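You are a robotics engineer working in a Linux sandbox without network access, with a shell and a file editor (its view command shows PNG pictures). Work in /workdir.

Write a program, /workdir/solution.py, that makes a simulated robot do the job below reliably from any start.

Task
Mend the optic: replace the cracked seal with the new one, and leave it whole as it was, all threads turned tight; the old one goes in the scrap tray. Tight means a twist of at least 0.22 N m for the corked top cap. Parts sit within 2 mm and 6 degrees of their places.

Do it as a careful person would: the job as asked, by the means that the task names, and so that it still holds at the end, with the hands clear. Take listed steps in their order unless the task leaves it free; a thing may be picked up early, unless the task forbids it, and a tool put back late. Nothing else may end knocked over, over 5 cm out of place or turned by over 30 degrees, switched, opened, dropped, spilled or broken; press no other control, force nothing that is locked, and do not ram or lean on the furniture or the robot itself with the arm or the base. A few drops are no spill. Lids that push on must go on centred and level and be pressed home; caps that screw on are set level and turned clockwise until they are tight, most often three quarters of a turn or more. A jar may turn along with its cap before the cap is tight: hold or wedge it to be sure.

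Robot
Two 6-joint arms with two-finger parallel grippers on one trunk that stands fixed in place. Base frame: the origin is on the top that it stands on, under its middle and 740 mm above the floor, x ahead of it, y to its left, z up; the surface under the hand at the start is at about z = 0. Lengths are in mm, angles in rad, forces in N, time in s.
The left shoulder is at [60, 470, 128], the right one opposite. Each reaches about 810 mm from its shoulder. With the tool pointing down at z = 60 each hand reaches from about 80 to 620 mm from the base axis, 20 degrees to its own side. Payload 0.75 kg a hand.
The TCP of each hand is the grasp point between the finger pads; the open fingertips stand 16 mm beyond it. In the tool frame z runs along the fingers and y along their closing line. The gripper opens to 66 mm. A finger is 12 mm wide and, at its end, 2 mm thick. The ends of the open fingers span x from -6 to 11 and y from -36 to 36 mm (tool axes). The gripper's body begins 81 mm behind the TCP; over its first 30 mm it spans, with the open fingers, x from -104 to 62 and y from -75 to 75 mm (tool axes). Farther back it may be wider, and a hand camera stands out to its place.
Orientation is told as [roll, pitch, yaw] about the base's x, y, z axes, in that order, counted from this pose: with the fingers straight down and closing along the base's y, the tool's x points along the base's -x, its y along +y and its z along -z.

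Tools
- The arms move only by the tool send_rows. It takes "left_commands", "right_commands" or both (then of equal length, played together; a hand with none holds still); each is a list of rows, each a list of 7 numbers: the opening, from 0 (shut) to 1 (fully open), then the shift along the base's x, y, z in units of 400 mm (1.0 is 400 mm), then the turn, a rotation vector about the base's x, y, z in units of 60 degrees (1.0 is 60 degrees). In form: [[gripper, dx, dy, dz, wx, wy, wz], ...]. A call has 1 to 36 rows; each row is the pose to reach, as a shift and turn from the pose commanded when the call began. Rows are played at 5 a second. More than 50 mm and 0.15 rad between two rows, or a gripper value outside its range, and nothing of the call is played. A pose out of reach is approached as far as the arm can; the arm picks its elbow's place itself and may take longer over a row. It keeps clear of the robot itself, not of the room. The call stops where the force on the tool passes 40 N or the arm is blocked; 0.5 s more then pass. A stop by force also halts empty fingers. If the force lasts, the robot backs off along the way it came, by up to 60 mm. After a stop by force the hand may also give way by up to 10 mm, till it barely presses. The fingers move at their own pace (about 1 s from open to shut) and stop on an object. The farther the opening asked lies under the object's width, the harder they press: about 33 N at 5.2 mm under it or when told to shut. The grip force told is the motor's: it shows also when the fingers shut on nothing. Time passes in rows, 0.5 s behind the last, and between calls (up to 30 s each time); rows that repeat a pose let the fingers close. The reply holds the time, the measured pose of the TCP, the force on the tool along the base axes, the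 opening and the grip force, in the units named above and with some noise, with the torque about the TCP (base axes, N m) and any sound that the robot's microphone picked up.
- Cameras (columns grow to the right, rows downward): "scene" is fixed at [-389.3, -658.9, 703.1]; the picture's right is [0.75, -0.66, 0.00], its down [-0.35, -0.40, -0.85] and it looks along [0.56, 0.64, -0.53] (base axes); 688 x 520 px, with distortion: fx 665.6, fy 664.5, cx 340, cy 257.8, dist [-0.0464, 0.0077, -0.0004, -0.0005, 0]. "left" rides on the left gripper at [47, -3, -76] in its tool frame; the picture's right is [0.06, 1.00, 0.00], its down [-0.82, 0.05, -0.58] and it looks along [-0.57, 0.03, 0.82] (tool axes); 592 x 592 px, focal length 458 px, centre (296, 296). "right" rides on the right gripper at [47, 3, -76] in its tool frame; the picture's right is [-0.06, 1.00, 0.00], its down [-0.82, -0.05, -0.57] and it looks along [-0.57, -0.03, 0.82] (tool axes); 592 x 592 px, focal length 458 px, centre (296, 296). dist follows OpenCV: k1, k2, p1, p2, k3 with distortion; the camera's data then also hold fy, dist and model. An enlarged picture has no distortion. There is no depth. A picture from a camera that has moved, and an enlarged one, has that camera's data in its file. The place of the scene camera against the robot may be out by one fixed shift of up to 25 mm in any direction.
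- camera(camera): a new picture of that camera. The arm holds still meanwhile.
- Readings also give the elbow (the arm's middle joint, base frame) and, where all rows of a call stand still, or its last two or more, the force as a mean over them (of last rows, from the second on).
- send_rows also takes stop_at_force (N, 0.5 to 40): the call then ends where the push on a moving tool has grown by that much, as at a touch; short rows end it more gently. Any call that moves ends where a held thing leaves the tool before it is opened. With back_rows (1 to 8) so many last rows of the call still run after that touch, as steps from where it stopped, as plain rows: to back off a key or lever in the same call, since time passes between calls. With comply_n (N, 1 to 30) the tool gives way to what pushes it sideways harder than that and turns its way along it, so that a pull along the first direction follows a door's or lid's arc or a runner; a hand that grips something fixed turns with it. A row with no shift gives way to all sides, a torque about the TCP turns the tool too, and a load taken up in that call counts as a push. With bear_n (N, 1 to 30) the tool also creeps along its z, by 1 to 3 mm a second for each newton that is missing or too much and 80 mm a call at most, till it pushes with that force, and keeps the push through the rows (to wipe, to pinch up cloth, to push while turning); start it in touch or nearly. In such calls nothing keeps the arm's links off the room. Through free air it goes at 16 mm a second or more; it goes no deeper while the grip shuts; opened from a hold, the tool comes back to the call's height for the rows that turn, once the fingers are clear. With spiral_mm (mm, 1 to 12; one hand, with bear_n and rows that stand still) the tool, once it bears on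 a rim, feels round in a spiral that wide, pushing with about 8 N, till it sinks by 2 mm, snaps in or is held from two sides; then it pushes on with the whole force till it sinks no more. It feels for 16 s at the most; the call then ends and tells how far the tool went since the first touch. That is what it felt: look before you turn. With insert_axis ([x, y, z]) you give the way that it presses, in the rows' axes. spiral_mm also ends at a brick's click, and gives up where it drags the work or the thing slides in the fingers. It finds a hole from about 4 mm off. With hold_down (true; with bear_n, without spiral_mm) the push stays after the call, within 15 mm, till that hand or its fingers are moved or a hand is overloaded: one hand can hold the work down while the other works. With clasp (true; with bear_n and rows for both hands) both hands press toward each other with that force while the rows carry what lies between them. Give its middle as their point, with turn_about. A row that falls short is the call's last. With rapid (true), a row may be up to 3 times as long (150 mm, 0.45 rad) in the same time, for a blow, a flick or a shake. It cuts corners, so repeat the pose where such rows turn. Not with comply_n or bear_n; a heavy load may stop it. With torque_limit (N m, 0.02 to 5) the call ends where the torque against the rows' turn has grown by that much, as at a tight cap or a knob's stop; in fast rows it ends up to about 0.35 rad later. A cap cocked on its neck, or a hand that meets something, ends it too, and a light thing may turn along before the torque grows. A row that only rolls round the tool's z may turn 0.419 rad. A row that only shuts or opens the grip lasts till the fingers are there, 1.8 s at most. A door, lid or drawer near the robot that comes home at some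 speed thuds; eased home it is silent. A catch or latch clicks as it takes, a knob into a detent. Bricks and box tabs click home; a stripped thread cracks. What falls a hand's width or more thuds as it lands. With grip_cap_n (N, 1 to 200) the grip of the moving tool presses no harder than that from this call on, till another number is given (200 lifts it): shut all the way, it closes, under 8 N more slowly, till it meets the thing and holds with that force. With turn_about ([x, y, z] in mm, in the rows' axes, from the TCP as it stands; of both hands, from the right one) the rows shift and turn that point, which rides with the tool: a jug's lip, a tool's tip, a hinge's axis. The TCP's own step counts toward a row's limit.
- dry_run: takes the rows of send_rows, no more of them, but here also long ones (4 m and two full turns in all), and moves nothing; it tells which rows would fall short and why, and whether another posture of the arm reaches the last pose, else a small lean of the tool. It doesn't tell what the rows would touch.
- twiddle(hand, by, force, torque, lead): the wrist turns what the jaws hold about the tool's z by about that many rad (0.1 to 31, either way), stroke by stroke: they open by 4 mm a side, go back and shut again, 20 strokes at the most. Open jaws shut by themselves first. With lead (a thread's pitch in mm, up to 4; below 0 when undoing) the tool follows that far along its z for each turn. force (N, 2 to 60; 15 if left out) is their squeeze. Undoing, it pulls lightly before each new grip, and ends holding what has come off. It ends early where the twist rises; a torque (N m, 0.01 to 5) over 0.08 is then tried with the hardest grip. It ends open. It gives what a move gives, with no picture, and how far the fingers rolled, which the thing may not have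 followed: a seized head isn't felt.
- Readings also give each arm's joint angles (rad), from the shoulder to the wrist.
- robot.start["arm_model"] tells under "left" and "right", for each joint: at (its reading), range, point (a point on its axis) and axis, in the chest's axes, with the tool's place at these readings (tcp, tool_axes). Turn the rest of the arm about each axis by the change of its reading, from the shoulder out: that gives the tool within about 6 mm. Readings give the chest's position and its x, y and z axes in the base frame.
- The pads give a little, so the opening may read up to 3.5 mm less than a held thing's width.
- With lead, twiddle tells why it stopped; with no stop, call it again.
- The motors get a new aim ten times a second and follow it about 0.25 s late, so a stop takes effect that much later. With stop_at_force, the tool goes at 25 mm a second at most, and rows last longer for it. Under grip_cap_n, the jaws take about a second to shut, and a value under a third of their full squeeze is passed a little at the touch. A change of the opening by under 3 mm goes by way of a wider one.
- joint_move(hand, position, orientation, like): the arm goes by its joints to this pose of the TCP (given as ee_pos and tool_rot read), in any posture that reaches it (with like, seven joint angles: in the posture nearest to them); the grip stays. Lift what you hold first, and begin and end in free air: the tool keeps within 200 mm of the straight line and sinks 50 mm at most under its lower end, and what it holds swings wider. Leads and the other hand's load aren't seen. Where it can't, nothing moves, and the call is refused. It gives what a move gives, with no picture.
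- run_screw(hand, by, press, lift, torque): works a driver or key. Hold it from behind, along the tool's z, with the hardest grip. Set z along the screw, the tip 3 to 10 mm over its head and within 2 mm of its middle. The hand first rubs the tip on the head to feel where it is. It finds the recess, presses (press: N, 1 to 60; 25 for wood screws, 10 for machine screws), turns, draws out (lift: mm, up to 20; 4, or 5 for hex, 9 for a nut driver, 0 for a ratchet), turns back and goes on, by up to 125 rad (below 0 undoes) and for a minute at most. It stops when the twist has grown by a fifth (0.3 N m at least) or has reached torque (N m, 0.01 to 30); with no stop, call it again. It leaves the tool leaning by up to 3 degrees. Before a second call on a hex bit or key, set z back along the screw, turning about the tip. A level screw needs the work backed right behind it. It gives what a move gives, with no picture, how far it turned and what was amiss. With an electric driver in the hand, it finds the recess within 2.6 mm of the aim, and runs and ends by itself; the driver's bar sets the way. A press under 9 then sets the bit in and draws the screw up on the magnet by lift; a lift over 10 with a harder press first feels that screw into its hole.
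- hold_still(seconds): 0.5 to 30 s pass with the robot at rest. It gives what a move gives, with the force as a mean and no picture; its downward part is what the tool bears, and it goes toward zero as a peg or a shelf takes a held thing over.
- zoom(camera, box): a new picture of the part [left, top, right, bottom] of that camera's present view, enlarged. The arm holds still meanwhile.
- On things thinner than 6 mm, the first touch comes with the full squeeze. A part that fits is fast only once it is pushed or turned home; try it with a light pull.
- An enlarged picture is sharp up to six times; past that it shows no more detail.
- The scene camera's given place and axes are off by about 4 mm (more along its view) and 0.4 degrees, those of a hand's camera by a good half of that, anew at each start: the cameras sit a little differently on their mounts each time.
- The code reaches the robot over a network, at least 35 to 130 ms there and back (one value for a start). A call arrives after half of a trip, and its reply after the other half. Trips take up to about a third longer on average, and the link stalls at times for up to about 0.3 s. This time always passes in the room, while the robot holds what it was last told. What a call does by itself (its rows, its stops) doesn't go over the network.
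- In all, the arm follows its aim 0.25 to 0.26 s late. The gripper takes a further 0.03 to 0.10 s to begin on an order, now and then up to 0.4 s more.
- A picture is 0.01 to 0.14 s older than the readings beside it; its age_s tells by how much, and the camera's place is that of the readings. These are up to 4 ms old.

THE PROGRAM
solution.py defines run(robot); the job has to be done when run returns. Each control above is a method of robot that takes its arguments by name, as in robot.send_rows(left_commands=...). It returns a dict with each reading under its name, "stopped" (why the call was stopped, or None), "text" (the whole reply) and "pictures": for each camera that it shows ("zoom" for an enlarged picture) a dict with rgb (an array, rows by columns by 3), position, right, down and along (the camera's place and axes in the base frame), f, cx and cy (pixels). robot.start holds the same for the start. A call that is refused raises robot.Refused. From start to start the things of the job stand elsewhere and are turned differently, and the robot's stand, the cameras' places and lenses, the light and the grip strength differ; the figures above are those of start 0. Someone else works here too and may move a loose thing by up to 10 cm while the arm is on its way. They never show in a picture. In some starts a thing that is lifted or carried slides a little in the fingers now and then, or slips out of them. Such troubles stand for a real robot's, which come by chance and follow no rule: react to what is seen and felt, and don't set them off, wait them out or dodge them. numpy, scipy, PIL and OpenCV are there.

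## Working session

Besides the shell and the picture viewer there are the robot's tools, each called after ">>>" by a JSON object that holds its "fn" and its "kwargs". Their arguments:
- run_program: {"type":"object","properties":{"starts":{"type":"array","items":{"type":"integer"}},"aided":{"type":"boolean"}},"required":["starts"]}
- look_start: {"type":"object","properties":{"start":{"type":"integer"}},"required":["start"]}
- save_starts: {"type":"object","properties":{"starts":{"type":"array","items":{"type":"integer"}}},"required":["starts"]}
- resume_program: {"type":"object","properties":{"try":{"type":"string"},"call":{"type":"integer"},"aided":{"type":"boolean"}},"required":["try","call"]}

Start 0 reads:
time: 0.0
left_ee_pos: [277.6, 85.5, 310.3]
left_tool_rot: [0.01, 0.005, 0.0]
left_wrist_force: [0.1, -0.2, -0.3]
left_moment: [-0.02, 0.0, -0.01]
left_width: 66.1
left_finger_force: 0.1
left_joint angles: [1.056, 0.408, 0.0, 0.714, 0.0, 2.032, 1.054]
left_elbow: [146.4, 322.6, 377.4]
right_ee_pos: [256.6, -135.9, 309.8]
right_tool_rot: [-0.011, 0.005, 0.0]
right_wrist_force: [0.5, -0.9, 0.5]
right_moment: [0.02, -0.01, 0.03]
right_width: 65.9
right_finger_force: 0.0
right_joint angles: [1.04, 0.157, 0.0, 1.093, 0.0, 1.904, 1.038]
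right_elbow: [111.4, -375.3, 412.7]
chest position: [-0.1, 0.0, 128.0]
chest axes: [[1.0, 0.0, 0.0], [0.0, 1.0, 0.0], [0.0, 0.0, 1.0]]
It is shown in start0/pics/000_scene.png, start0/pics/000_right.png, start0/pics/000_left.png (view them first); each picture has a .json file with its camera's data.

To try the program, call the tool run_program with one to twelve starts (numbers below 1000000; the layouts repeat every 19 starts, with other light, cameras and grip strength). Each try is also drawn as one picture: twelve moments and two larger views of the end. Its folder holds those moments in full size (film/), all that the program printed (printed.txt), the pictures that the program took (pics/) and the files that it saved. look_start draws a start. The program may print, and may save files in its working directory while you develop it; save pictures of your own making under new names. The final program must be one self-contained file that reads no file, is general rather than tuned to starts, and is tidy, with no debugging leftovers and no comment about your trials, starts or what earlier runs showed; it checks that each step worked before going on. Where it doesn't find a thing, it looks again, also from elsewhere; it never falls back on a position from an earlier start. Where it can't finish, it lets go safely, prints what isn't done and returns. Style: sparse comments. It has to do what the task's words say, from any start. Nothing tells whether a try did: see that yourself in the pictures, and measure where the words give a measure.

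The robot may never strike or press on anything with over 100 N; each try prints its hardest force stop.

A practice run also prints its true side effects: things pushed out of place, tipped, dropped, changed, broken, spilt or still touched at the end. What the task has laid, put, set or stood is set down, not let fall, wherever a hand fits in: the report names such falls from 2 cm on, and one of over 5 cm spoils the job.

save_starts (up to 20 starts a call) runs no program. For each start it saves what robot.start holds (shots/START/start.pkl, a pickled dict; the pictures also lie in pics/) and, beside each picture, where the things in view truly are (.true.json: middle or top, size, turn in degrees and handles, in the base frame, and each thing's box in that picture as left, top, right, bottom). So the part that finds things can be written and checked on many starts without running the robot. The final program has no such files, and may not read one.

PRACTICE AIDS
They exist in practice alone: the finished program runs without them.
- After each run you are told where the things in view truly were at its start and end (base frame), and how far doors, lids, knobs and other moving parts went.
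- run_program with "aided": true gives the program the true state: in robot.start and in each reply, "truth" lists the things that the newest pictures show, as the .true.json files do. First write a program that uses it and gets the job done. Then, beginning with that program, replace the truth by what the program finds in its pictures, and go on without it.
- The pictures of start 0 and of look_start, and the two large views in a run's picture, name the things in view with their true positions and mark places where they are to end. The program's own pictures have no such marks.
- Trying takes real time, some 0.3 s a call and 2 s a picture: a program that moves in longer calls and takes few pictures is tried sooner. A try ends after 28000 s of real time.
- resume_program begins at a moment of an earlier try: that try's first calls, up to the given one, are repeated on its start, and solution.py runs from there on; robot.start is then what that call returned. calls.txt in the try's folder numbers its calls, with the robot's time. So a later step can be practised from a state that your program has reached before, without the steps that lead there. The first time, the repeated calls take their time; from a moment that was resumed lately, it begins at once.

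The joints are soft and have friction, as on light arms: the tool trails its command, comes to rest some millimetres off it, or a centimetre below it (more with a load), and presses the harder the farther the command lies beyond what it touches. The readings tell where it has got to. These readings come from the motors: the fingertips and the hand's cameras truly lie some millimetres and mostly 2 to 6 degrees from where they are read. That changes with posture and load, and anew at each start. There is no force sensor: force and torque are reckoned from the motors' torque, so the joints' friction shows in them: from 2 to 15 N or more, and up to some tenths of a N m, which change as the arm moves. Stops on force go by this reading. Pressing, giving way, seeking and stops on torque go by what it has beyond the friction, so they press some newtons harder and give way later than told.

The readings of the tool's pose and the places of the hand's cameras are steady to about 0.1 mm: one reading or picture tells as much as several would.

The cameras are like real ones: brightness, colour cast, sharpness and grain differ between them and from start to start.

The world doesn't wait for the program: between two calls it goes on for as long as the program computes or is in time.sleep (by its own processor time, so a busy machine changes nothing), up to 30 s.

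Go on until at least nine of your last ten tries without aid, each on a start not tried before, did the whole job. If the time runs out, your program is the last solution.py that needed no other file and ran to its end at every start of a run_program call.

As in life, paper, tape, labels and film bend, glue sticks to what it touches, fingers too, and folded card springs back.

```bash
cd /workdir; ls -laR . | head -50; for f in start0/pics/*.json; do echo $f; cat $f; echo; done; nproc; free -g; python3 -c "import cv2, scipy, numpy; print(cv2.__version__, scipy.__version__, numpy.__version__)"
```

```text
.:
total 16
drwxr-xr-x  4 agent agent 4096 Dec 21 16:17 .
drwxr-xr-x 22 root  root  4096 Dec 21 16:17 ..
drwxr-xr-x  2 agent agent 4096 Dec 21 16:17 pics
drwxr-xr-x  3 agent agent 4096 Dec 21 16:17 start0

./pics:
total 8
drwxr-xr-x 2 agent agent 4096 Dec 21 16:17 .
drwxr-xr-x 4 agent agent 4096 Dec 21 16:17 ..

./start0:
total 12
drwxr-xr-x 3 agent agent 4096 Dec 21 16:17 .
drwxr-xr-x 4 agent agent 4096 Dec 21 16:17 ..
drwxr-xr-x 2 agent agent 4096 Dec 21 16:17 pics

./start0/pics:
total 1212
drwxr-xr-x 2 agent agent   4096 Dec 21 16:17 .
drwxr-xr-x 3 agent agent   4096 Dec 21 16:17 ..
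-rw-r--r-- 1 agent agent    194 Jan  1  1970 000_left.json
-rw-r--r-- 1 agent agent 338247 Jan  1  1970 000_left.png
-rw-r--r-- 1 agent agent    194 Jan  1  1970 000_right.json
-rw-r--r-- 1 agent agent 393004 Jan  1  1970 000_right.png
-rw-r--r-- 1 agent agent    273 Jan  1  1970 000_scene.json
-rw-r--r-- 1 agent agent 485985 Jan  1  1970 000_scene.png
start0/pics/000_left.json
{"position": [229.9, 81.3, 385.6], "right": [-0.0591, 0.9982, 0.0097], "down": [0.8191, 0.0429, 0.5721], "along": [0.5707, 0.0418, -0.8201], "f": 458.4, "cx": 296.0, "cy": 296.0, "age_s": 0.089}
start0/pics/000_right.json
{"position": [209.8, -132.3, 385.1], "right": [0.06, 0.9982, -0.0117], "down": [0.8195, -0.0425, 0.5715], "along": [0.57, -0.0439, -0.8205], "f": 458.4, "cx": 296.0, "cy": 296.0, "age_s": 0.084}
start0/pics/000_scene.json
{"position": [-389.3, -658.9, 703.1], "right": [0.7518, -0.6593, 0.0], "down": [-0.3508, -0.4, -0.8467], "along": [0.5583, 0.6366, -0.532], "f": 665.6, "cx": 340.0, "cy": 257.8, "fy": 664.5, "dist": [-0.0464, 0.0077, -0.0004, -0.0005, 0], "model": "radial", "age_s": 0.085}
2
               total        used        free      shared  buff/cache   available
Mem:               3           0           3           0           0           3
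Swap:              0           0           0
4.12.0 1.16.1 2.3.5
```

View /workdir/start0/pics/000_scene.png

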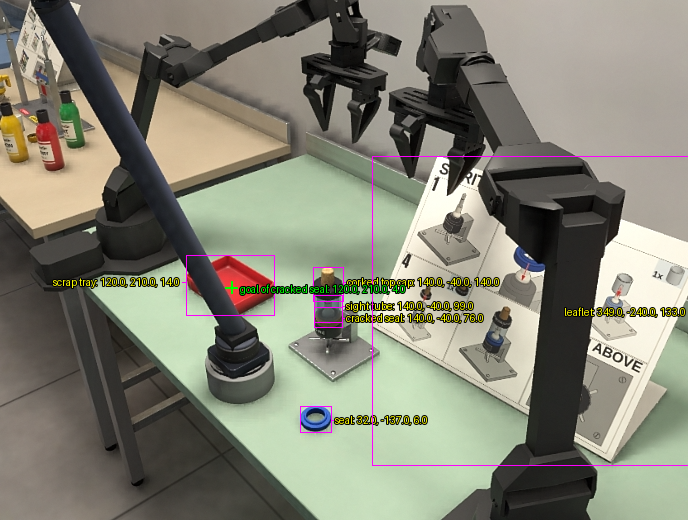

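View /workdir/start0/pics/000_right.png

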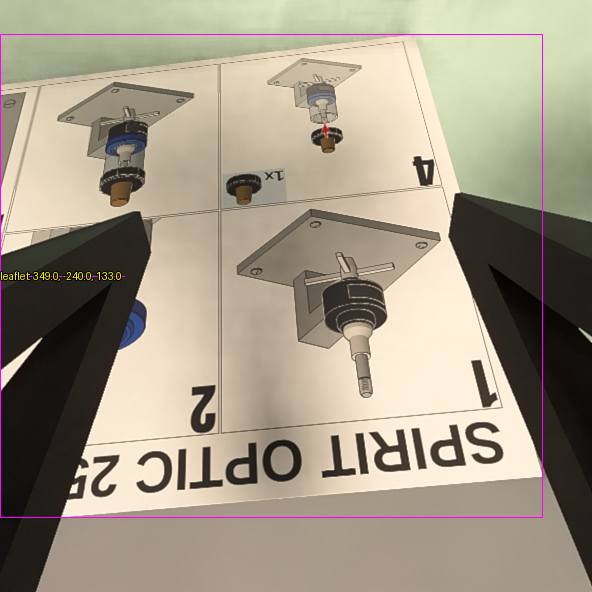

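View /workdir/start0/pics/000_left.png

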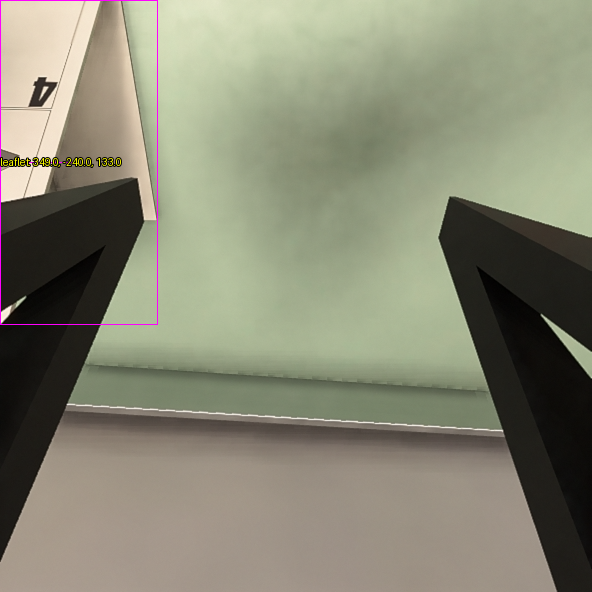

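>>> {"fn": "save_starts", "kwargs": {"starts": [0,1,2,3,4,5,6,7,8,9,10,11,12,13,14,15,16,17,18]}}

```text
shots/0: start.pkl, pics/000_scene.true.json, pics/000_right.true.json, pics/000_left.true.json
shots/1: start.pkl, pics/000_scene.true.json, pics/000_right.true.json, pics/000_left.true.json
shots/2: start.pkl, pics/000_scene.true.json, pics/000_right.true.json, pics/000_left.true.json
shots/3: start.pkl, pics/000_scene.true.json, pics/000_right.true.json, pics/000_left.true.json
shots/4: start.pkl, pics/000_scene.true.json, pics/000_right.true.json, pics/000_left.true.json
shots/5: start.pkl, pics/000_scene.true.json, pics/000_right.true.json, pics/000_left.true.json
shots/6: start.pkl, pics/000_scene.true.json, pics/000_right.true.json, pics/000_left.true.json
shots/7: start.pkl, pics/000_scene.true.json, pics/000_right.true.json, pics/000_left.true.json
shots/8: start.pkl, pics/000_scene.true.json, pics/000_right.true.json, pics/000_left.true.json
shots/9: start.pkl, pics/000_scene.true.json, pics/000_right.true.json, pics/000_left.true.json
shots/10: start.pkl, pics/000_scene.true.json, pics/000_right.true.json, pics/000_left.true.json
shots/11: start.pkl, pics/000_scene.true.json, pics/000_right.true.json, pics/000_left.true.json
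shots/12: start.pkl, pics/000_scene.true.json, pics/000_right.true.json, pics/000_left.true.json
shots/13: start.pkl, pics/000_scene.true.json, pics/000_right.true.json, pics/000_left.true.json
shots/14: start.pkl, pics/000_scene.true.json, pics/000_right.true.json, pics/000_left.true.json
shots/15: start.pkl, pics/000_scene.true.json, pics/000_right.true.json, pics/000_left.true.json
shots/16: start.pkl, pics/000_scene.true.json, pics/000_right.true.json, pics/000_left.true.json
shots/17: start.pkl, pics/000_scene.true.json, pics/000_right.true.json, pics/000_left.true.json
shots/18: start.pkl, pics/000_scene.true.json, pics/000_right.true.json, pics/000_left.true.json
```

```bash
cd /workdir; ls shots/0 shots/0/pics; cat shots/0/pics/000_scene.true.json; echo; python3 -c "
import pickle, numpy as np
d=pickle.load(open('shots/0/start.pkl','rb'))
for k,v in d.items():
    if k=='pictures':
        for c,p in v.items():
            print(c,{a:(b if a!='rgb' else b.shape) for a,b in p.items()})
    else: print(k,repr(v))
"
python3 -c "
import json
for s in range(19):
    t=json.load(open(f'shots/{s}/pics/000_scene.true.json'))
    print(s, json.load(open(f'shots/{s}/pics/000_scene.json'))['position'])
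    for o in (t if isinstance(t,list) else t.get('things',t)):
        print('   ',o)
" | cut -c1-250 | head -170
```

```text
shots/0:
pics
start.pkl

shots/0/pics:
000_left.json
000_left.png
000_left.true.json
000_right.json
000_right.png
000_right.true.json
000_scene.json
000_scene.png
000_scene.true.json
{"time_s": 0.0, "things": [{"name": "seal", "centre": [32.0, -137.0, 6.0], "size": [43.0, 41.0, 11.0], "yaw": -40.0, "tilt": 0, "foot_top_z": [0.0, 11.0], "box": [300, 406, 331, 432]}, {"name": "sight tube", "centre": [140.0, -40.0, 99.0], "size": [40.0, 40.0, 42.0], "yaw": -90.0, "tilt": 0, "foot_top_z": [78.0, 120.0], "box": [314, 295, 342, 322]}, {"name": "corked top cap", "centre": [140.0, -40.0, 140.0], "size": [45.0, 45.0, 40.0], "yaw": -90.0, "tilt": 0, "foot_top_z": [120.0, 160.0], "box": [313, 267, 343, 301]}, {"name": "cracked seal", "centre": [140.0, -40.0, 76.0], "size": [43.0, 41.0, 11.0], "yaw": -90.0, "tilt": 0, "foot_top_z": [70.0, 81.0], "box": [314, 307, 342, 327]}, {"name": "scrap tray", "top": [120.0, 210.0, 4.0], "size": [124.0, 84.0], "yaw": -86.0}, {"name": "leaflet", "centre": [349.0, -240.0, 133.0], "size": [420.0, 193.0, 265.0], "yaw": -85.0, "tilt": 0, "foot_top_z": [0.0, 265.0], "box": [372, 156, 693, 465]}, {"name": "scrap tray", "centre": [120.0, 210.0, 14.0], "size": [140.0, 100.0, 28.0], "yaw": -86.0, "tilt": 0, "foot_top_z": [0.0, 28.0], "box": [186, 255, 274, 315]}]}
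stopped None
text 'time: 0.0\nleft_ee_pos: [277.6, 85.5, 310.3]\nleft_tool_rot: [0.01, 0.005, 0.0]\nleft_wrist_force: [0.1, -0.2, -0.3]\nleft_moment: [-0.02, 0.0, -0.01]\nleft_width: 66.1\nleft_finger_force: 0.1\nleft_joint angles: [1.056, 0.408, 0.0, 0.714, 0.0, 2.032, 1.054]\nleft_elbow: [146.4, 322.6, 377.4]\nright_ee_pos: [256.6, -135.9, 309.8]\nright_tool_rot: [-0.011, 0.005, 0.0]\nright_wrist_force: [0.5, -0.9, 0.5]\nright_moment: [0.02, -0.01, 0.03]\nright_width: 65.9\nright_finger_force: 0.0\nright_joint angles: [1.04, 0.157, 0.0, 1.093, 0.0, 1.904, 1.038]\nright_elbow: [111.4, -375.3, 412.7]\nchest position: [-0.1, 0.0, 128.0]\nchest axes: [[1.0, 0.0, 0.0], [0.0, 1.0, 0.0], [0.0, 0.0, 1.0]]'
time 0.0
left_ee_pos [277.6, 85.5, 310.3]
left_tool_rot [0.01, 0.005, 0.0]
left_wrist_force [0.1, -0.2, -0.3]
left_moment [-0.02, 0.0, -0.01]
left_width 66.1
left_finger_force 0.1
left_joint angles [1.056, 0.408, 0.0, 0.714, 0.0, 2.032, 1.054]
left_elbow [146.4, 322.6, 377.4]
right_ee_pos [256.6, -135.9, 309.8]
right_tool_rot [-0.011, 0.005, 0.0]
right_wrist_force [0.5, -0.9, 0.5]
right_moment [0.02, -0.01, 0.03]
right_width 65.9
right_finger_force 0.0
right_joint angles [1.04, 0.157, 0.0, 1.093, 0.0, 1.904, 1.038]
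right_elbow [111.4, -375.3, 412.7]
chest position [-0.1, 0.0, 128.0]
chest axes [[1.0, 0.0, 0.0], [0.0, 1.0, 0.0], [0.0, 0.0, 1.0]]
scene {'position': array([-389.3, -658.9,  703.1]), 'right': array([ 0.7518, -0.6593,  0.    ]), 'down': array([-0.3508, -0.4   , -0.8467]), 'along': array([ 0.5583,  0.6366, -0.532 ]), 'f': 665.6, 'cx': 340.0, 'cy': 257.8, 'fy': 664.5, 'dist': array([-0.0464,  0.0077, -0.0004, -0.0005,  0.    ]), 'model': 'radial', 'age_s': 0.085, 'rgb': (520, 688, 3)}
right {'position': array([ 209.8, -132.3,  385.1]), 'right': array([ 0.06  ,  0.9982, -0.0117]), 'down': array([ 0.8195, -0.0425,  0.5715]), 'along': array([ 0.57  , -0.0439, -0.8205]), 'f': 458.4, 'cx': 296.0, 'cy': 296.0, 'age_s': 0.084, 'rgb': (592, 592, 3)}
left {'position': array([229.9,  81.3, 385.6]), 'right': array([-0.0591,  0.9982,  0.0097]), 'down': array([0.8191, 0.0429, 0.5721]), 'along': array([ 0.5707,  0.0418, -0.8201]), 'f': 458.4, 'cx': 296.0, 'cy': 296.0, 'age_s': 0.089, 'rgb': (592, 592, 3)}
arm_model {'left': {'at': [1.05558, 0.40841, 0.0, 0.71332, 0.00017, 2.03121, 1.05453], 'range': [[-3.05433, 3.05433], [-1.81514, 1.22173], [0.0, 0.0], [0.03491, 3.10669], [-3.05433, 3.05433], [-1.8326, 2.19911], [-3.05433, 3.05433]], 'point': [[60.0, 470.0, -48.0], [60.0, 470.0, 0.0], [60.0, 470.0, 0.0], [145.6, 318.7, 251.7], [234.4, 161.9, 338.5], [278.8, 83.5, 381.9], [278.2, 84.6, 277.2]], 'axis': [[0.0, 0.0, -1.0], [0.8702, 0.4927, 0.0], [0.0, 0.0, 0.0], [0.8702, 0.4927, 0.0], [-0.4438, 0.784, -0.434], [0.8703, 0.4926, -0.0002], [0.0058, -0.0099, 0.9999]], 'slides': [False, False, False, False, False, False, False], 'tcp': [277.7, 85.5, 182.2], 'tool_axes': [[-1.0, 0.0004, 0.005], [0.0004, 1.0, 0.0099], [-0.005, 0.0099, -0.9999]]}, 'right': {'at': [1.03952, 0.15638, 0.0, 1.09327,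 0.0, 1.90468, 1.03847], 'range': [[-3.05433, 3.05433], [-1.81514, 1.22173], [0.0, 0.0], [0.03491, 3.10669], [-3.05433, 3.05433], [-1.8326, 2.19911], [-3.05433, 3.05433]], 'point': [[60.0, -470.0, -48.0], [60.0, -470.0, 0.0], [60.0, -470.0, 0.0], [113.5, -379.0, 287.1], [209.6, -215.4, 350.2], [257.7, -133.6, 381.8], [257.0, -134.7, 277.0]], 'axis': [[0.0, 0.0, 1.0], [-0.8622, 0.5066, 0.0], [0.0, 0.0, 0.0], [-0.8622, 0.5066, 0.0], [0.4808, 0.8181, 0.3156], [-0.8622, 0.5067, 0.0], [-0.0065, -0.0111, -0.9999]], 'slides': [False, False, False, False, False, False, False], 'tcp': [256.5, -135.8, 182.0], 'tool_axes': [[-1.0, -0.0001, 0.0057], [-0.0002, 0.9999, -0.0111], [-0.0057, -0.0111, -0.9999]]}}
0 [-389.3, -658.9, 703.1]
    {'name': 'seal', 'centre': [32.0, -137.0, 6.0], 'size': [43.0, 41.0, 11.0], 'yaw': -40.0, 'tilt': 0, 'foot_top_z': [0.0, 11.0], 'box': [300, 406, 331, 432]}
    {'name': 'sight tube', 'centre': [140.0, -40.0, 99.0], 'size': [40.0, 40.0, 42.0], 'yaw': -90.0, 'tilt': 0, 'foot_top_z': [78.0, 120.0], 'box': [314, 295, 342, 322]}
    {'name': 'corked top cap', 'centre': [140.0, -40.0, 140.0], 'size': [45.0, 45.0, 40.0], 'yaw': -90.0, 'tilt': 0, 'foot_top_z': [120.0, 160.0], 'box': [313, 267, 343, 301]}
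    {'name': 'cracked seal', 'centre': [140.0, -40.0, 76.0], 'size': [43.0, 41.0, 11.0], 'yaw': -90.0, 'tilt': 0, 'foot_top_z': [70.0, 81.0], 'box': [314, 307, 342, 327]}
    {'name': 'scrap tray', 'top': [120.0, 210.0, 4.0], 'size': [124.0, 84.0], 'yaw': -86.0}
    {'name': 'leaflet', 'centre': [349.0, -240.0, 133.0], 'size': [420.0, 193.0, 265.0], 'yaw': -85.0, 'tilt': 0, 'foot_top_z': [0.0, 265.0], 'box': [372, 156, 693, 465]}
    {'name': 'scrap tray', 'centre': [120.0, 210.0, 14.0], 'size': [140.0, 100.0, 28.0], 'yaw': -86.0, 'tilt': 0, 'foot_top_z': [0.0, 28.0], 'box': [186, 255, 274, 315]}
1 [-661.0, -1086.8, 1254.0]
    {'name': 'seal', 'centre': [170.0, -120.0, 6.0], 'size': [43.0, 41.0, 11.0], 'yaw': -169.0, 'tilt': 0, 'foot_top_z': [0.0, 11.0], 'box': [347, 337, 363, 350]}
    {'name': 'sight tube', 'centre': [140.0, 60.0, 99.0], 'size': [40.0, 40.0, 42.0], 'yaw': -90.0, 'tilt': 0, 'foot_top_z': [78.0, 120.0], 'box': [297, 283, 313, 298]}
    {'name': 'corked top cap', 'centre': [140.0, 60.0, 140.0], 'size': [45.0, 45.0, 40.0], 'yaw': -90.0, 'tilt': 0, 'foot_top_z': [120.0, 160.0], 'box': [296, 267, 313, 286]}
    {'name': 'cracked seal', 'centre': [140.0, 60.0, 76.0], 'size': [43.0, 41.0, 11.0], 'yaw': -90.0, 'tilt': 0, 'foot_top_z': [70.0, 81.0], 'box': [297, 288, 313, 300]}
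    {'name': 'scrap tray', 'centre': [120.0, 310.0, 14.0], 'size': [140.0, 100.0, 28.0], 'yaw': -86.0, 'tilt': 0, 'foot_top_z': [0.0, 28.0], 'box': [225, 250, 278, 287]}
    {'name': 'leaflet', 'centre': [450.0, 59.0, 133.0], 'size': [420.0, 193.0, 265.0], 'yaw': -93.0, 'tilt': 0, 'foot_top_z': [0.0, 265.0], 'box': [323, 162, 461, 312]}
2 [-158.0, -26.4, 1036.2]
    {'name': 'seal', 'centre': [182.0, -175.0, 6.0], 'size': [43.0, 41.0, 11.0], 'yaw': 64.0, 'tilt': 0, 'foot_top_z': [0.0, 11.0], 'box': [416, 239, 444, 266]}
    {'name': 'sight tube', 'centre': [140.0, -40.0, 99.0], 'size': [40.0, 40.0, 42.0], 'yaw': -90.0, 'tilt': 0, 'foot_top_z': [78.0, 120.0], 'box': [333, 266, 360, 279]}
    {'name': 'corked top cap', 'centre': [140.0, -40.0, 140.0], 'size': [45.0, 45.0, 40.0], 'yaw': -90.0, 'tilt': 0, 'foot_top_z': [120.0, 160.0], 'box': [331, 239, 362, 272]}
    {'name': 'cracked seal', 'centre': [140.0, -40.0, 76.0], 'size': [43.0, 41.0, 11.0], 'yaw': -90.0, 'tilt': 0, 'foot_top_z': [70.0, 81.0], 'box': [333, 264, 361, 282]}
    {'name': 'scrap tray', 'top': [120.0, 210.0, 4.0], 'size': [124.0, 84.0], 'yaw': -86.0}
    {'name': 'leaflet', 'centre': [402.0, -165.0, 133.0], 'size': [420.0, 193.0, 265.0], 'yaw': -77.0, 'tilt': 0, 'foot_top_z': [0.0, 265.0], 'box': [274, -9, 567, 209]}
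    {'name': 'scrap tray', 'centre': [120.0, 210.0, 14.0], 'size': [140.0, 100.0, 28.0], 'yaw': -86.0, 'tilt': 0, 'foot_top_z': [0.0, 28.0], 'box': [140, 258, 234, 331]}
3 [490.5, -11.7, 1000.3]
    {'name': 'seal', 'centre': [168.0, 172.0, 6.0], 'size': [43.0, 41.0, 11.0], 'yaw': -38.0, 'tilt': 0, 'foot_top_z': [0.0, 11.0], 'box': [442, 265, 449, 289]}
    {'name': 'sight tube', 'centre': [160.0, 40.0, 99.0], 'size': [40.0, 40.0, 42.0], 'yaw': 90.0, 'tilt': 0, 'foot_top_z': [78.0, 120.0], 'box': [361, 254, 387, 269]}
    {'name': 'corked top cap', 'centre': [160.0, 40.0, 140.0], 'size': [45.0, 45.0, 40.0], 'yaw': 90.0, 'tilt': 0, 'foot_top_z': [120.0, 160.0], 'box': [358, 226, 391, 260]}
    {'name': 'cracked seal', 'centre': [160.0, 40.0, 76.0], 'size': [43.0, 41.0, 11.0], 'yaw': 90.0, 'tilt': 0, 'foot_top_z': [70.0, 81.0], 'box': [361, 254, 388, 272]}
    {'name': 'scrap tray', 'top': [180.0, -210.0, 4.0], 'size': [124.0, 84.0], 'yaw': 94.0}
    {'name': 'scrap tray', 'centre': [180.0, -210.0, 14.0], 'size': [140.0, 100.0, 28.0], 'yaw': 94.0, 'tilt': 0, 'foot_top_z': [0.0, 28.0], 'box': [160, 249, 255, 317]}
4 [-615.4, 593.1, 889.2]
    {'name': 'seal', 'centre': [136.0, -262.0, 6.0], 'size': [43.0, 41.0, 11.0], 'yaw': -176.0, 'tilt': 0, 'foot_top_z': [0.0, 11.0], 'box': [363, 251, 384, 266]}
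    {'name': 'sight tube', 'centre': [140.0, -40.0, 99.0], 'size': [40.0, 40.0, 42.0], 'yaw': -90.0, 'tilt': 0, 'foot_top_z': [78.0, 120.0], 'box': [282, 262, 304, 283]}
    {'name': 'corked top cap', 'centre': [140.0, -40.0, 140.0], 'size': [45.0, 45.0, 40.0], 'yaw': -90.0, 'tilt': 0, 'foot_top_z': [120.0, 160.0], 'box': [280, 240, 304, 266]}
    {'name': 'cracked seal', 'centre': [140.0, -40.0, 76.0], 'size': [43.0, 41.0, 11.0], 'yaw': -90.0, 'tilt': 0, 'foot_top_z': [70.0, 81.0], 'box': [283, 271, 305, 288]}
    {'name': 'scrap tray', 'top': [120.0, 210.0, 4.0], 'size': [124.0, 84.0], 'yaw': -86.0}
    {'name': 'leaflet', 'centre': [364.0, -64.0, 133.0], 'size': [420.0, 193.0, 265.0], 'yaw': -75.0, 'tilt': 0, 'foot_top_z': [0.0, 265.0], 'box': [128, 102, 323, 326]}
    {'name': 'scrap tray', 'centre': [120.0, 210.0, 14.0], 'size': [140.0, 100.0, 28.0], 'yaw': -86.0, 'tilt': 0, 'foot_top_z': [0.0, 28.0], 'box': [146, 336, 243, 415]}
5 [-349.7, 615.2, 751.2]
    {'name': 'seal', 'centre': [116.0, -73.0, 6.0], 'size': [43.0, 41.0, 11.0], 'yaw': 159.0, 'tilt': 0, 'foot_top_z': [0.0, 11.0], 'box': [430, 302, 454, 321]}
    {'name': 'sight tube', 'centre': [140.0, 60.0, 99.0], 'size': [40.0, 40.0, 42.0], 'yaw': -90.0, 'tilt': 0, 'foot_top_z': [78.0, 120.0], 'box': [370, 292, 396, 316]}
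    {'name': 'corked top cap', 'centre': [140.0, 60.0, 140.0], 'size': [45.0, 45.0, 40.0], 'yaw': -90.0, 'tilt': 0, 'foot_top_z': [120.0, 160.0], 'box': [369, 265, 399, 297]}
    {'name': 'cracked seal', 'centre': [140.0, 60.0, 76.0], 'size': [43.0, 41.0, 11.0], 'yaw': -90.0, 'tilt': 0, 'foot_top_z': [70.0, 81.0], 'box': [369, 300, 395, 321]}
    {'name': 'scrap tray', 'top': [120.0, 310.0, 4.0], 'size': [124.0, 84.0], 'yaw': -86.0}
    {'name': 'scrap tray', 'centre': [120.0, 310.0, 14.0], 'size': [140.0, 100.0, 28.0], 'yaw': -86.0, 'tilt': 0, 'foot_top_z': [0.0, 28.0], 'box': [211, 377, 325, 477]}
    {'name': 'leaflet', 'centre': [380.0, 79.0, 133.0], 'size': [420.0, 193.0, 265.0], 'yaw': -96.0, 'tilt': 0, 'foot_top_z': [0.0, 265.0], 'box': [141, 115, 399, 357]}
6 [-381.0, -409.5, 823.1]
    {'name': 'seal', 'centre': [165.0, -180.0, 6.0], 'size': [43.0, 41.0, 11.0], 'yaw': -43.0, 'tilt': 0, 'foot_top_z': [0.0, 11.0], 'box': [443, 363, 473, 390]}
    {'name': 'sight tube', 'centre': [140.0, -40.0, 99.0], 'size': [40.0, 40.0, 42.0], 'yaw': -90.0, 'tilt': 0, 'foot_top_z': [78.0, 120.0], 'box': [362, 295, 390, 319]}
    {'name': 'corked top cap', 'centre': [140.0, -40.0, 140.0], 'size': [45.0, 45.0, 40.0], 'yaw': -90.0, 'tilt': 0, 'foot_top_z': [120.0, 160.0], 'box': [361, 266, 392, 301]}
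    {'name': 'cracked seal', 'centre': [140.0, -40.0, 76.0], 'size': [43.0, 41.0, 11.0], 'yaw': -90.0, 'tilt': 0, 'foot_top_z': [70.0, 81.0], 'box': [361, 299, 390, 323]}
    {'name': 'leaflet', 'centre': [345.0, -243.0, 133.0], 'size': [420.0, 193.0, 265.0], 'yaw': -97.0, 'tilt': 0, 'foot_top_z': [0.0, 265.0], 'box': [413, 123, 690, 449]}
    {'name': 'scrap tray', 'centre': [120.0, 210.0, 14.0], 'size': [140.0, 100.0, 28.0], 'yaw': -86.0, 'tilt': 0, 'foot_top_z': [0.0, 28.0], 'box': [203, 235, 299, 299]}
7 [291.7, -286.2, 1077.6]
    {'name': 'seal', 'centre': [138.0, 65.0, 6.0], 'size': [43.0, 41.0, 11.0], 'yaw': 39.0, 'tilt': 0, 'foot_top_z': [0.0, 11.0], 'box': [350, 276, 374, 300]}
    {'name': 'sight tube', 'centre': [10.0, 90.0, 99.0], 'size': [40.0, 40.0, 42.0], 'yaw': 90.0, 'tilt': 0, 'foot_top_z': [78.0, 120.0], 'box': [297, 223, 321, 238]}
    {'name': 'corked top cap', 'centre': [10.0, 90.0, 140.0], 'size': [45.0, 45.0, 40.0], 'yaw': 90.0, 'tilt': 0, 'foot_top_z': [120.0, 160.0], 'box': [295, 202, 322, 229]}
    {'name': 'cracked seal', 'centre': [10.0, 90.0, 76.0], 'size': [43.0, 41.0, 11.0], 'yaw': 90.0, 'tilt': 0, 'foot_top_z': [70.0, 81.0], 'box': [297, 223, 322, 240]}
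    {'name': 'scrap tray', 'top': [30.0, -160.0, 4.0], 'size': [124.0, 84.0], 'yaw': 94.0}
8 [-287.1, 392.3, 881.7]
    {'name': 'seal', 'centre': [52.0, -153.0, 6.0], 'size': [43.0, 41.0, 11.0], 'yaw': 88.0, 'tilt': 0, 'foot_top_z': [0.0, 11.0], 'box': [368, 261, 382, 278]}
    {'name': 'sight tube', 'centre': [140.0, -40.0, 99.0], 'size': [40.0, 40.0, 42.0], 'yaw': -90.0, 'tilt': 0, 'foot_top_z': [78.0, 120.0], 'box': [283, 250, 310, 274]}
    {'name': 'corked top cap', 'centre': [140.0, -40.0, 140.0], 'size': [45.0, 45.0, 40.0], 'yaw': -90.0, 'tilt': 0, 'foot_top_z': [120.0, 160.0], 'box': [280, 227, 310, 258]}
    {'name': 'cracked seal', 'centre': [140.0, -40.0, 76.0], 'size': [43.0, 41.0, 11.0], 'yaw': -90.0, 'tilt': 0, 'foot_top_z': [70.0, 81.0], 'box': [284, 256, 311, 277]}
    {'name': 'scrap tray', 'top': [120.0, 210.0, 4.0], 'size': [124.0, 84.0], 'yaw': -86.0}
    {'name': 'leaflet', 'centre': [370.0, -233.0, 133.0], 'size': [420.0, 193.0, 265.0], 'yaw': -89.0, 'tilt': 0, 'foot_top_z': [0.0, 265.0], 'box': [153, -9, 374, 259]}
    {'name': 'scrap tray', 'centre': [120.0, 210.0, 14.0], 'size': [140.0, 100.0, 28.0], 'yaw': -86.0, 'tilt': 0, 'foot_top_z': [0.0, 28.0], 'box': [143, 350, 255, 461]}
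9 [381.2, -146.8, 1045.9]
    {'name': 'seal', 'centre': [253.0, 69.0, 6.0], 'size': [43.0, 41.0, 11.0], 'yaw': -168.0, 'tilt': 0, 'foot_top_z': [0.0, 11.0], 'box': [356, 265, 378, 287]}
    {'name': 'sight tube', 'centre': [160.0, 40.0, 99.0], 'size': [40.0, 40.0, 42.0], 'yaw': 90.0, 'tilt': 0, 'foot_top_z': [78.0, 120.0], 'box': [312, 241, 333, 253]}
    {'name': 'corked top cap', 'centre': [160.0, 40.0, 140.0], 'size': [45.0, 45.0, 40.0], 'yaw': 90.0, 'tilt': 0, 'foot_top_z': [120.0, 160.0], 'box': [309, 222, 335, 248]}
    {'name': 'cracked seal', 'centre': [160.0, 40.0, 76.0], 'size': [43.0, 41.0, 11.0], 'yaw': 90.0, 'tilt': 0, 'foot_top_z': [70.0, 81.0], 'box': [311, 240, 334, 255]}
    {'name': 'scrap tray', 'top': [180.0, -210.0, 4.0], 'size': [124.0, 84.0], 'yaw': 94.0}
    {'name': 'scrap tray', 'centre': [180.0, -210.0, 14.0], 'size': [140.0, 100.0, 28.0], 'yaw': 94.0, 'tilt': 0, 'foot_top_z': [0.0, 28.0], 'box': [190, 319, 268, 392]}
10 [-194.8, 328.1, 1280.8]
    {'name': 'seal', 'centre': [95.0, -160.0, 6.0], 'size': [43.0, 41.0, 11.0], 'yaw': 118.0, 'tilt': 0, 'foot_top_z': [0.0, 11.0], 'box': [366, 207, 387, 228]}
    {'name': 'sight tube', 'centre': [140.0, -40.0, 99.0], 'size': [40.0, 40.0, 42.0], 'yaw': -90.0, 'tilt': 0, 'foot_top_z': [78.0, 120.0], 'box': [311, 230, 333, 243]}
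    {'name': 'corked top cap', 'centre': [140.0, -40.0, 140.0], 'size': [45.0, 45.0, 40.0], 'yaw': -90.0, 'tilt': 0, 'foot_top_z': [120.0, 160.0], 'box': [308, 211, 333, 235]}
    {'name': 'cracked seal', 'centre': [140.0, -40.0, 76.0], 'size': [43.0, 41.0, 11.0], 'yaw': -90.0, 'tilt': 0, 'foot_top_z': [70.0, 81.0], 'box': [311, 230, 333, 245]}
    {'name': 'scrap tray', 'top': [120.0, 210.0, 4.0], 'size': [124.0, 84.0], 'yaw': -86.0}
    {'name': 'leaflet', 'centre': [378.0, -148.0, 133.0], 'size': [420.0, 193.0, 265.0], 'yaw': -111.0, 'tilt': 0, 'foot_top_z': [0.0, 265.0], 'box': [147, 15, 375, 227]}
    {'name': 'scrap tray', 'centre': [120.0, 210.0, 14.0], 'size': [140.0, 100.0, 28.0], 'yaw': -86.0, 'tilt': 0, 'foot_top_z': [0.0, 28.0], 'box': [206, 304, 289, 391]}
11 [-366.2, 875.1, 1062.4]
    {'name': 'seal', 'centre': [270.0, -188.0, 6.0], 'size': [43.0, 41.0, 11.0], 'yaw': 136.0, 'tilt': 0, 'foot_top_z': [0.0, 11.0], 'box': [382, 239, 401, 253]}
    {'name': 'sight tube', 'centre': [140.0, -90.0, 99.0], 'size': [40.0, 40.0, 42.0], 'yaw': -90.0, 'tilt': 0, 'foot_top_z': [78.0, 120.0], 'box': [409, 255, 429, 273]}
    {'name': 'corked top cap', 'centre': [140.0, -90.0, 140.0], 'size': [45.0, 45.0, 40.0], 'yaw': -90.0, 'tilt': 0, 'foot_top_z': [120.0, 160.0], 'box': [410, 235, 431, 259]}
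    {'name': 'cracked seal', 'centre': [140.0, -90.0, 76.0], 'size': [43.0, 41.0, 11.0], 'yaw': -90.0, 'tilt': 0, 'foot_top_z': [70.0, 81.0], 'box': [408, 260, 428, 276]}
    {'name': 'scrap tray', 'top': [120.0, 160.0, 4.0], 'size': [124.0, 84.0], 'yaw': -86.0}
    {'name': 'leaflet', 'centre': [420.0, -220.0, 133.0], 'size': [420.0, 193.0, 265.0], 'yaw': -91.0, 'tilt': 0, 'foot_top_z': [0.0, 265.0], 'box': [265, 86, 425, 277]}
12 [-356.5, 739.0, 751.5]
    {'name': 'seal', 'centre': [3.0, -271.0, 6.0], 'size': [43.0, 41.0, 11.0], 'yaw': -155.0, 'tilt': 0, 'foot_top_z': [0.0, 11.0], 'box': [465, 263, 484, 276]}
    {'name': 'sight tube', 'centre': [140.0, -40.0, 99.0], 'size': [40.0, 40.0, 42.0], 'yaw': -90.0, 'tilt': 0, 'foot_top_z': [78.0, 120.0], 'box': [364, 256, 384, 275]}
    {'name': 'corked top cap', 'centre': [140.0, -40.0, 140.0], 'size': [45.0, 45.0, 40.0], 'yaw': -90.0, 'tilt': 0, 'foot_top_z': [120.0, 160.0], 'box': [363, 235, 385, 259]}
    {'name': 'cracked seal', 'centre': [140.0, -40.0, 76.0], 'size': [43.0, 41.0, 11.0], 'yaw': -90.0, 'tilt': 0, 'foot_top_z': [70.0, 81.0], 'box': [363, 264, 384, 279]}
    {'name': 'scrap tray', 'top': [120.0, 210.0, 4.0], 'size': [124.0, 84.0], 'yaw': -86.0}
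    {'name': 'leaflet', 'centre': [434.0, -154.0, 133.0], 'size': [420.0, 193.0, 265.0], 'yaw': -94.0, 'tilt': 0, 'foot_top_z': [0.0, 265.0], 'box': [213, 112, 381, 283]}
13 [-106.4, -547.1, 936.9]
    {'name': 'seal', 'centre': [49.0, -205.0, 6.0], 'size': [43.0, 41.0, 11.0], 'yaw': 100.0, 'tilt': 0, 'foot_top_z': [0.0, 11.0], 'box': [330, 424, 354, 449]}
    {'name': 'sight tube', 'centre': [140.0, -90.0, 99.0], 'size': [40.0, 40.0, 42.0], 'yaw': -90.0, 'tilt': 0, 'foot_top_z': [78.0, 120.0], 'box': [349, 335, 372, 352]}
    {'name': 'corked top cap', 'centre': [140.0, -90.0, 140.0], 'size': [45.0, 45.0, 40.0], 'yaw': -90.0, 'tilt': 0, 'foot_top_z': [120.0, 160.0], 'box': [348, 313, 374, 341]}
    {'name': 'cracked seal', 'centre': [140.0, -90.0, 76.0], 'size': [43.0, 41.0, 11.0], 'yaw': -90.0, 'tilt': 0, 'foot_top_z': [70.0, 81.0], 'box': [348, 337, 372, 356]}
    {'name': 'scrap tray', 'top': [120.0, 160.0, 4.0], 'size': [124.0, 84.0], 'yaw': -86.0}
    {'name': 'leaflet', 'centre': [362.0, -221.0, 133.0], 'size': [420.0, 193.0, 265.0], 'yaw': -87.0, 'tilt': 0, 'foot_top_z': [0.0, 265.0], 'box': [392, 193, 671, 501]}
14 [-144.2, -222.4, 1023.5]
    {'name': 'seal', 'centre': [226.0, -159.0, 6.0], 'size': [43.0, 41.0, 11.0], 'yaw': 178.0, 'tilt': 0, 'foot_top_z': [0.0, 11.0], 'box': [414, 284, 441, 312]}
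    {'name': 'sight tube', 'centre': [140.0, -40.0, 99.0], 'size': [40.0, 40.0, 42.0], 'yaw': -90.0, 'tilt': 0, 'foot_top_z': [78.0, 120.0], 'box': [322, 288, 349, 303]}
    {'name': 'corked top cap', 'centre': [140.0, -40.0, 140.0], 'size': [45.0, 45.0, 40.0], 'yaw': -90.0, 'tilt': 0, 'foot_top_z': [120.0, 160.0], 'box': [319, 262, 352, 295]}
    {'name': 'cracked seal', 'centre': [140.0, -40.0, 76.0], 'size': [43.0, 41.0, 11.0], 'yaw': -90.0, 'tilt': 0, 'foot_top_z': [70.0, 81.0], 'box': [322, 287, 350, 306]}
    {'name': 'scrap tray', 'top': [120.0, 210.0, 4.0], 'size': [124.0, 84.0], 'yaw': -86.0}
    {'name': 'leaflet', 'centre': [422.0, -173.0, 133.0], 'size': [420.0, 193.0, 265.0], 'yaw': -77.0, 'tilt': 0, 'foot_top_z': [0.0, 265.0], 'box': [354, 50, 690, 280]}
    {'name': 'scrap tray', 'centre': [120.0, 210.0, 14.0], 'size': [140.0, 100.0, 28.0], 'yaw': -86.0, 'tilt': 0, 'foot_top_z': [0.0, 28.0], 'box': [147, 197, 250, 284]}
15 [-129.3, 3.3, 1089.5]
    {'name': 'seal', 'centre': [175.0, 134.0, 6.0], 'size': [43.0, 41.0, 11.0], 'yaw': -33.0, 'tilt': 0, 'foot_top_z': [0.0, 11.0], 'box': [264, 249, 284, 269]}
    {'name': 'sight tube', 'centre': [140.0, 10.0, 99.0], 'size': [40.0, 40.0, 42.0], 'yaw': -90.0, 'tilt': 0, 'foot_top_z': [78.0, 120.0], 'box': [321, 263, 342, 273]}
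    {'name': 'corked top cap', 'centre': [140.0, 10.0, 140.0], 'size': [45.0, 45.0, 40.0], 'yaw': -90.0, 'tilt': 0, 'foot_top_z': [120.0, 160.0], 'box': [319, 244, 343, 269]}
    {'name': 'cracked seal', 'centre': [140.0, 10.0, 76.0], 'size': [43.0, 41.0, 11.0], 'yaw': -90.0, 'tilt': 0, 'foot_top_z': [70.0, 81.0], 'box': [321, 261, 343, 275]}
    {'name': 'scrap tray', 'top': [120.0, 260.0, 4.0], 'size': [124.0, 84.0], 'yaw': -86.0}
    {'name': 'scrap tray', 'centre': [120.0, 260.0, 14.0], 'size': [140.0, 100.0, 28.0], 'yaw': -86.0, 'tilt': 0, 'foot_top_z': [0.0, 28.0], 'box': [178, 258, 249, 313]}
16 [-173.3, 293.0, 1107.7]
    {'name': 'seal', 'centre': [98.0, -219.0, 6.0], 'size': [43.0, 41.0, 11.0], 'yaw': 141.0, 'tilt': 0, 'foot_top_z': [0.0, 11.0], 'box': [477, 258, 497, 276]}
    {'name': 'sight tube', 'centre': [90.0, -90.0, 99.0], 'size': [40.0, 40.0, 42.0], 'yaw': -90.0, 'tilt': 0, 'foot_top_z': [78.0, 120.0], 'box': [438, 273, 457, 289]}
    {'name': 'corked top cap', 'centre': [90.0, -90.0, 140.0], 'size': [45.0, 45.0, 40.0], 'yaw': -90.0, 'tilt': 0, 'foot_top_z': [120.0, 160.0], 'box': [441, 260, 463, 283]}
    {'name': 'cracked seal', 'centre': [90.0, -90.0, 76.0], 'size': [43.0, 41.0, 11.0], 'yaw': -90.0, 'tilt': 0, 'foot_top_z': [70.0, 81.0], 'box': [436, 274, 457, 292]}
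    {'name': 'scrap tray', 'top': [70.0, 160.0, 4.0], 'size': [124.0, 84.0], 'yaw': -86.0}
    {'name': 'leaflet', 'centre': [379.0, -187.0, 133.0], 'size': [420.0, 193.0, 265.0], 'yaw': -103.0, 'tilt': 0, 'foot_top_z': [0.0, 265.0], 'box': [326, 74, 522, 228]}
17 [-180.4, -229.2, 1023.7]
    {'name': 'seal', 'centre': [92.0, -171.0, 6.0], 'size': [43.0, 41.0, 11.0], 'yaw': 61.0, 'tilt': 0, 'foot_top_z': [0.0, 11.0], 'box': [365, 302, 392, 329]}
    {'name': 'sight tube', 'centre': [140.0, -40.0, 99.0], 'size': [40.0, 40.0, 42.0], 'yaw': -90.0, 'tilt': 0, 'foot_top_z': [78.0, 120.0], 'box': [304, 238, 330, 254]}
    {'name': 'corked top cap', 'centre': [140.0, -40.0, 140.0], 'size': [45.0, 45.0, 40.0], 'yaw': -90.0, 'tilt': 0, 'foot_top_z': [120.0, 160.0], 'box': [301, 214, 332, 245]}
    {'name': 'cracked seal', 'centre': [140.0, -40.0, 76.0], 'size': [43.0, 41.0, 11.0], 'yaw': -90.0, 'tilt': 0, 'foot_top_z': [70.0, 81.0], 'box': [304, 239, 331, 257]}
    {'name': 'scrap tray', 'top': [120.0, 210.0, 4.0], 'size': [124.0, 84.0], 'yaw': -86.0}
    {'name': 'leaflet', 'centre': [355.0, -206.0, 133.0], 'size': [420.0, 193.0, 265.0], 'yaw': -80.0, 'tilt': 0, 'foot_top_z': [0.0, 265.0], 'box': [327, 45, 647, 272]}
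    {'name': 'scrap tray', 'centre': [120.0, 210.0, 14.0], 'size': [140.0, 100.0, 28.0], 'yaw': -86.0, 'tilt': 0, 'foot_top_z': [0.0, 28.0], 'box': [134, 168, 231, 247]}
18 [-480.3, 527.6, 1182.6]
    {'name': 'seal', 'centre': [116.0, 129.0, 6.0], 'size': [43.0, 41.0, 11.0], 'yaw': -74.0, 'tilt': 0, 'foot_top_z': [0.0, 11.0], 'box': [282, 348, 304, 368]}
    {'name': 'sight tube', 'centre': [140.0, 10.0, 99.0], 'size': [40.0, 40.0, 42.0], 'yaw': -90.0, 'tilt': 0, 'foot_top_z': [78.0, 120.0], 'box': [319, 290, 339, 307]}
    {'name': 'corked top cap', 'centre': [140.0, 10.0, 140.0], 'size': [45.0, 45.0, 40.0], 'yaw': -90.0, 'tilt': 0, 'foot_top_z': [120.0, 160.0], 'box': [318, 270, 340, 294]}
    {'name': 'cracked seal', 'centre': [140.0, 10.0, 76.0], 'size': [43.0, 41.0, 11.0], 'yaw': -90.0, 'tilt': 0, 'foot_top_z': [70.0, 81.0], 'box': [318, 293, 340, 309]}
    {'name': 'scrap tray', 'top': [120.0, 260.0, 4.0], 'size': [124.0, 84.0], 'yaw': -86.0}
    {'name': 'scrap tray', 'centre': [120.0, 260.0, 14.0], 'size': [140.0, 100.0, 28.0], 'yaw': -86.0, 'tilt': 0, 'foot_top_z': [0.0, 28.0], 'box': [195, 353, 280, 432]}
    {'name': 'leaflet', 'centre': [392.0, 24.0, 133.0], 'size': [420.0, 193.0, 265.0], 'yaw': -78.0, 'tilt': 0, 'foot_top_z': [0.0, 265.0], 'box': [145, 108, 342, 336]}
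```

```bash
cd /workdir; mkdir -p dev; cat > dev/mont.py <<'E'
import sys, cv2, numpy as np
def mont(files, out, cols=3, size=None, labels=None):
    ims=[cv2.imread(f) if isinstance(f,str) else f for f in files]
    if size is None: size=(ims[0].shape[1],ims[0].shape[0])
    ims=[cv2.resize(i,size,interpolation=cv2.INTER_AREA) for i in ims]
    for k,i in enumerate(ims):
        cv2.putText(i,str(labels[k] if labels else k),(5,18),0,0.55,(0,255,255),2)
    while len(ims)%cols: ims.append(np.zeros_like(ims[0]))
    cv2.imwrite(out,np.vstack([np.hstack(ims[i:i+cols]) for i in range(0,len(ims),cols)]))
if __name__=='__main__':
    import os
    out=sys.argv[1]; cols=int(sys.argv[2]); w=int(sys.argv[3]); files=sys.argv[4:]
    im=cv2.imread(files[0])
    mont(files,out,cols,(w,int(w*im.shape[0]/im.shape[1])),[os.path.basename(f)[:-4] for f in files])
E
python3 -c "
import sys; sys.path.insert(0,'dev')
from mont import mont
mont([f'shots/{s}/pics/000_scene.png' for s in range(1,10)],'dev/m1.png',3,(640,484),list(range(1,10)))
mont([f'shots/{s}/pics/000_scene.png' for s in range(10,19)],'dev/m2.png',3,(640,484),list(range(10,19)))
"
```

```text
(no output)
```

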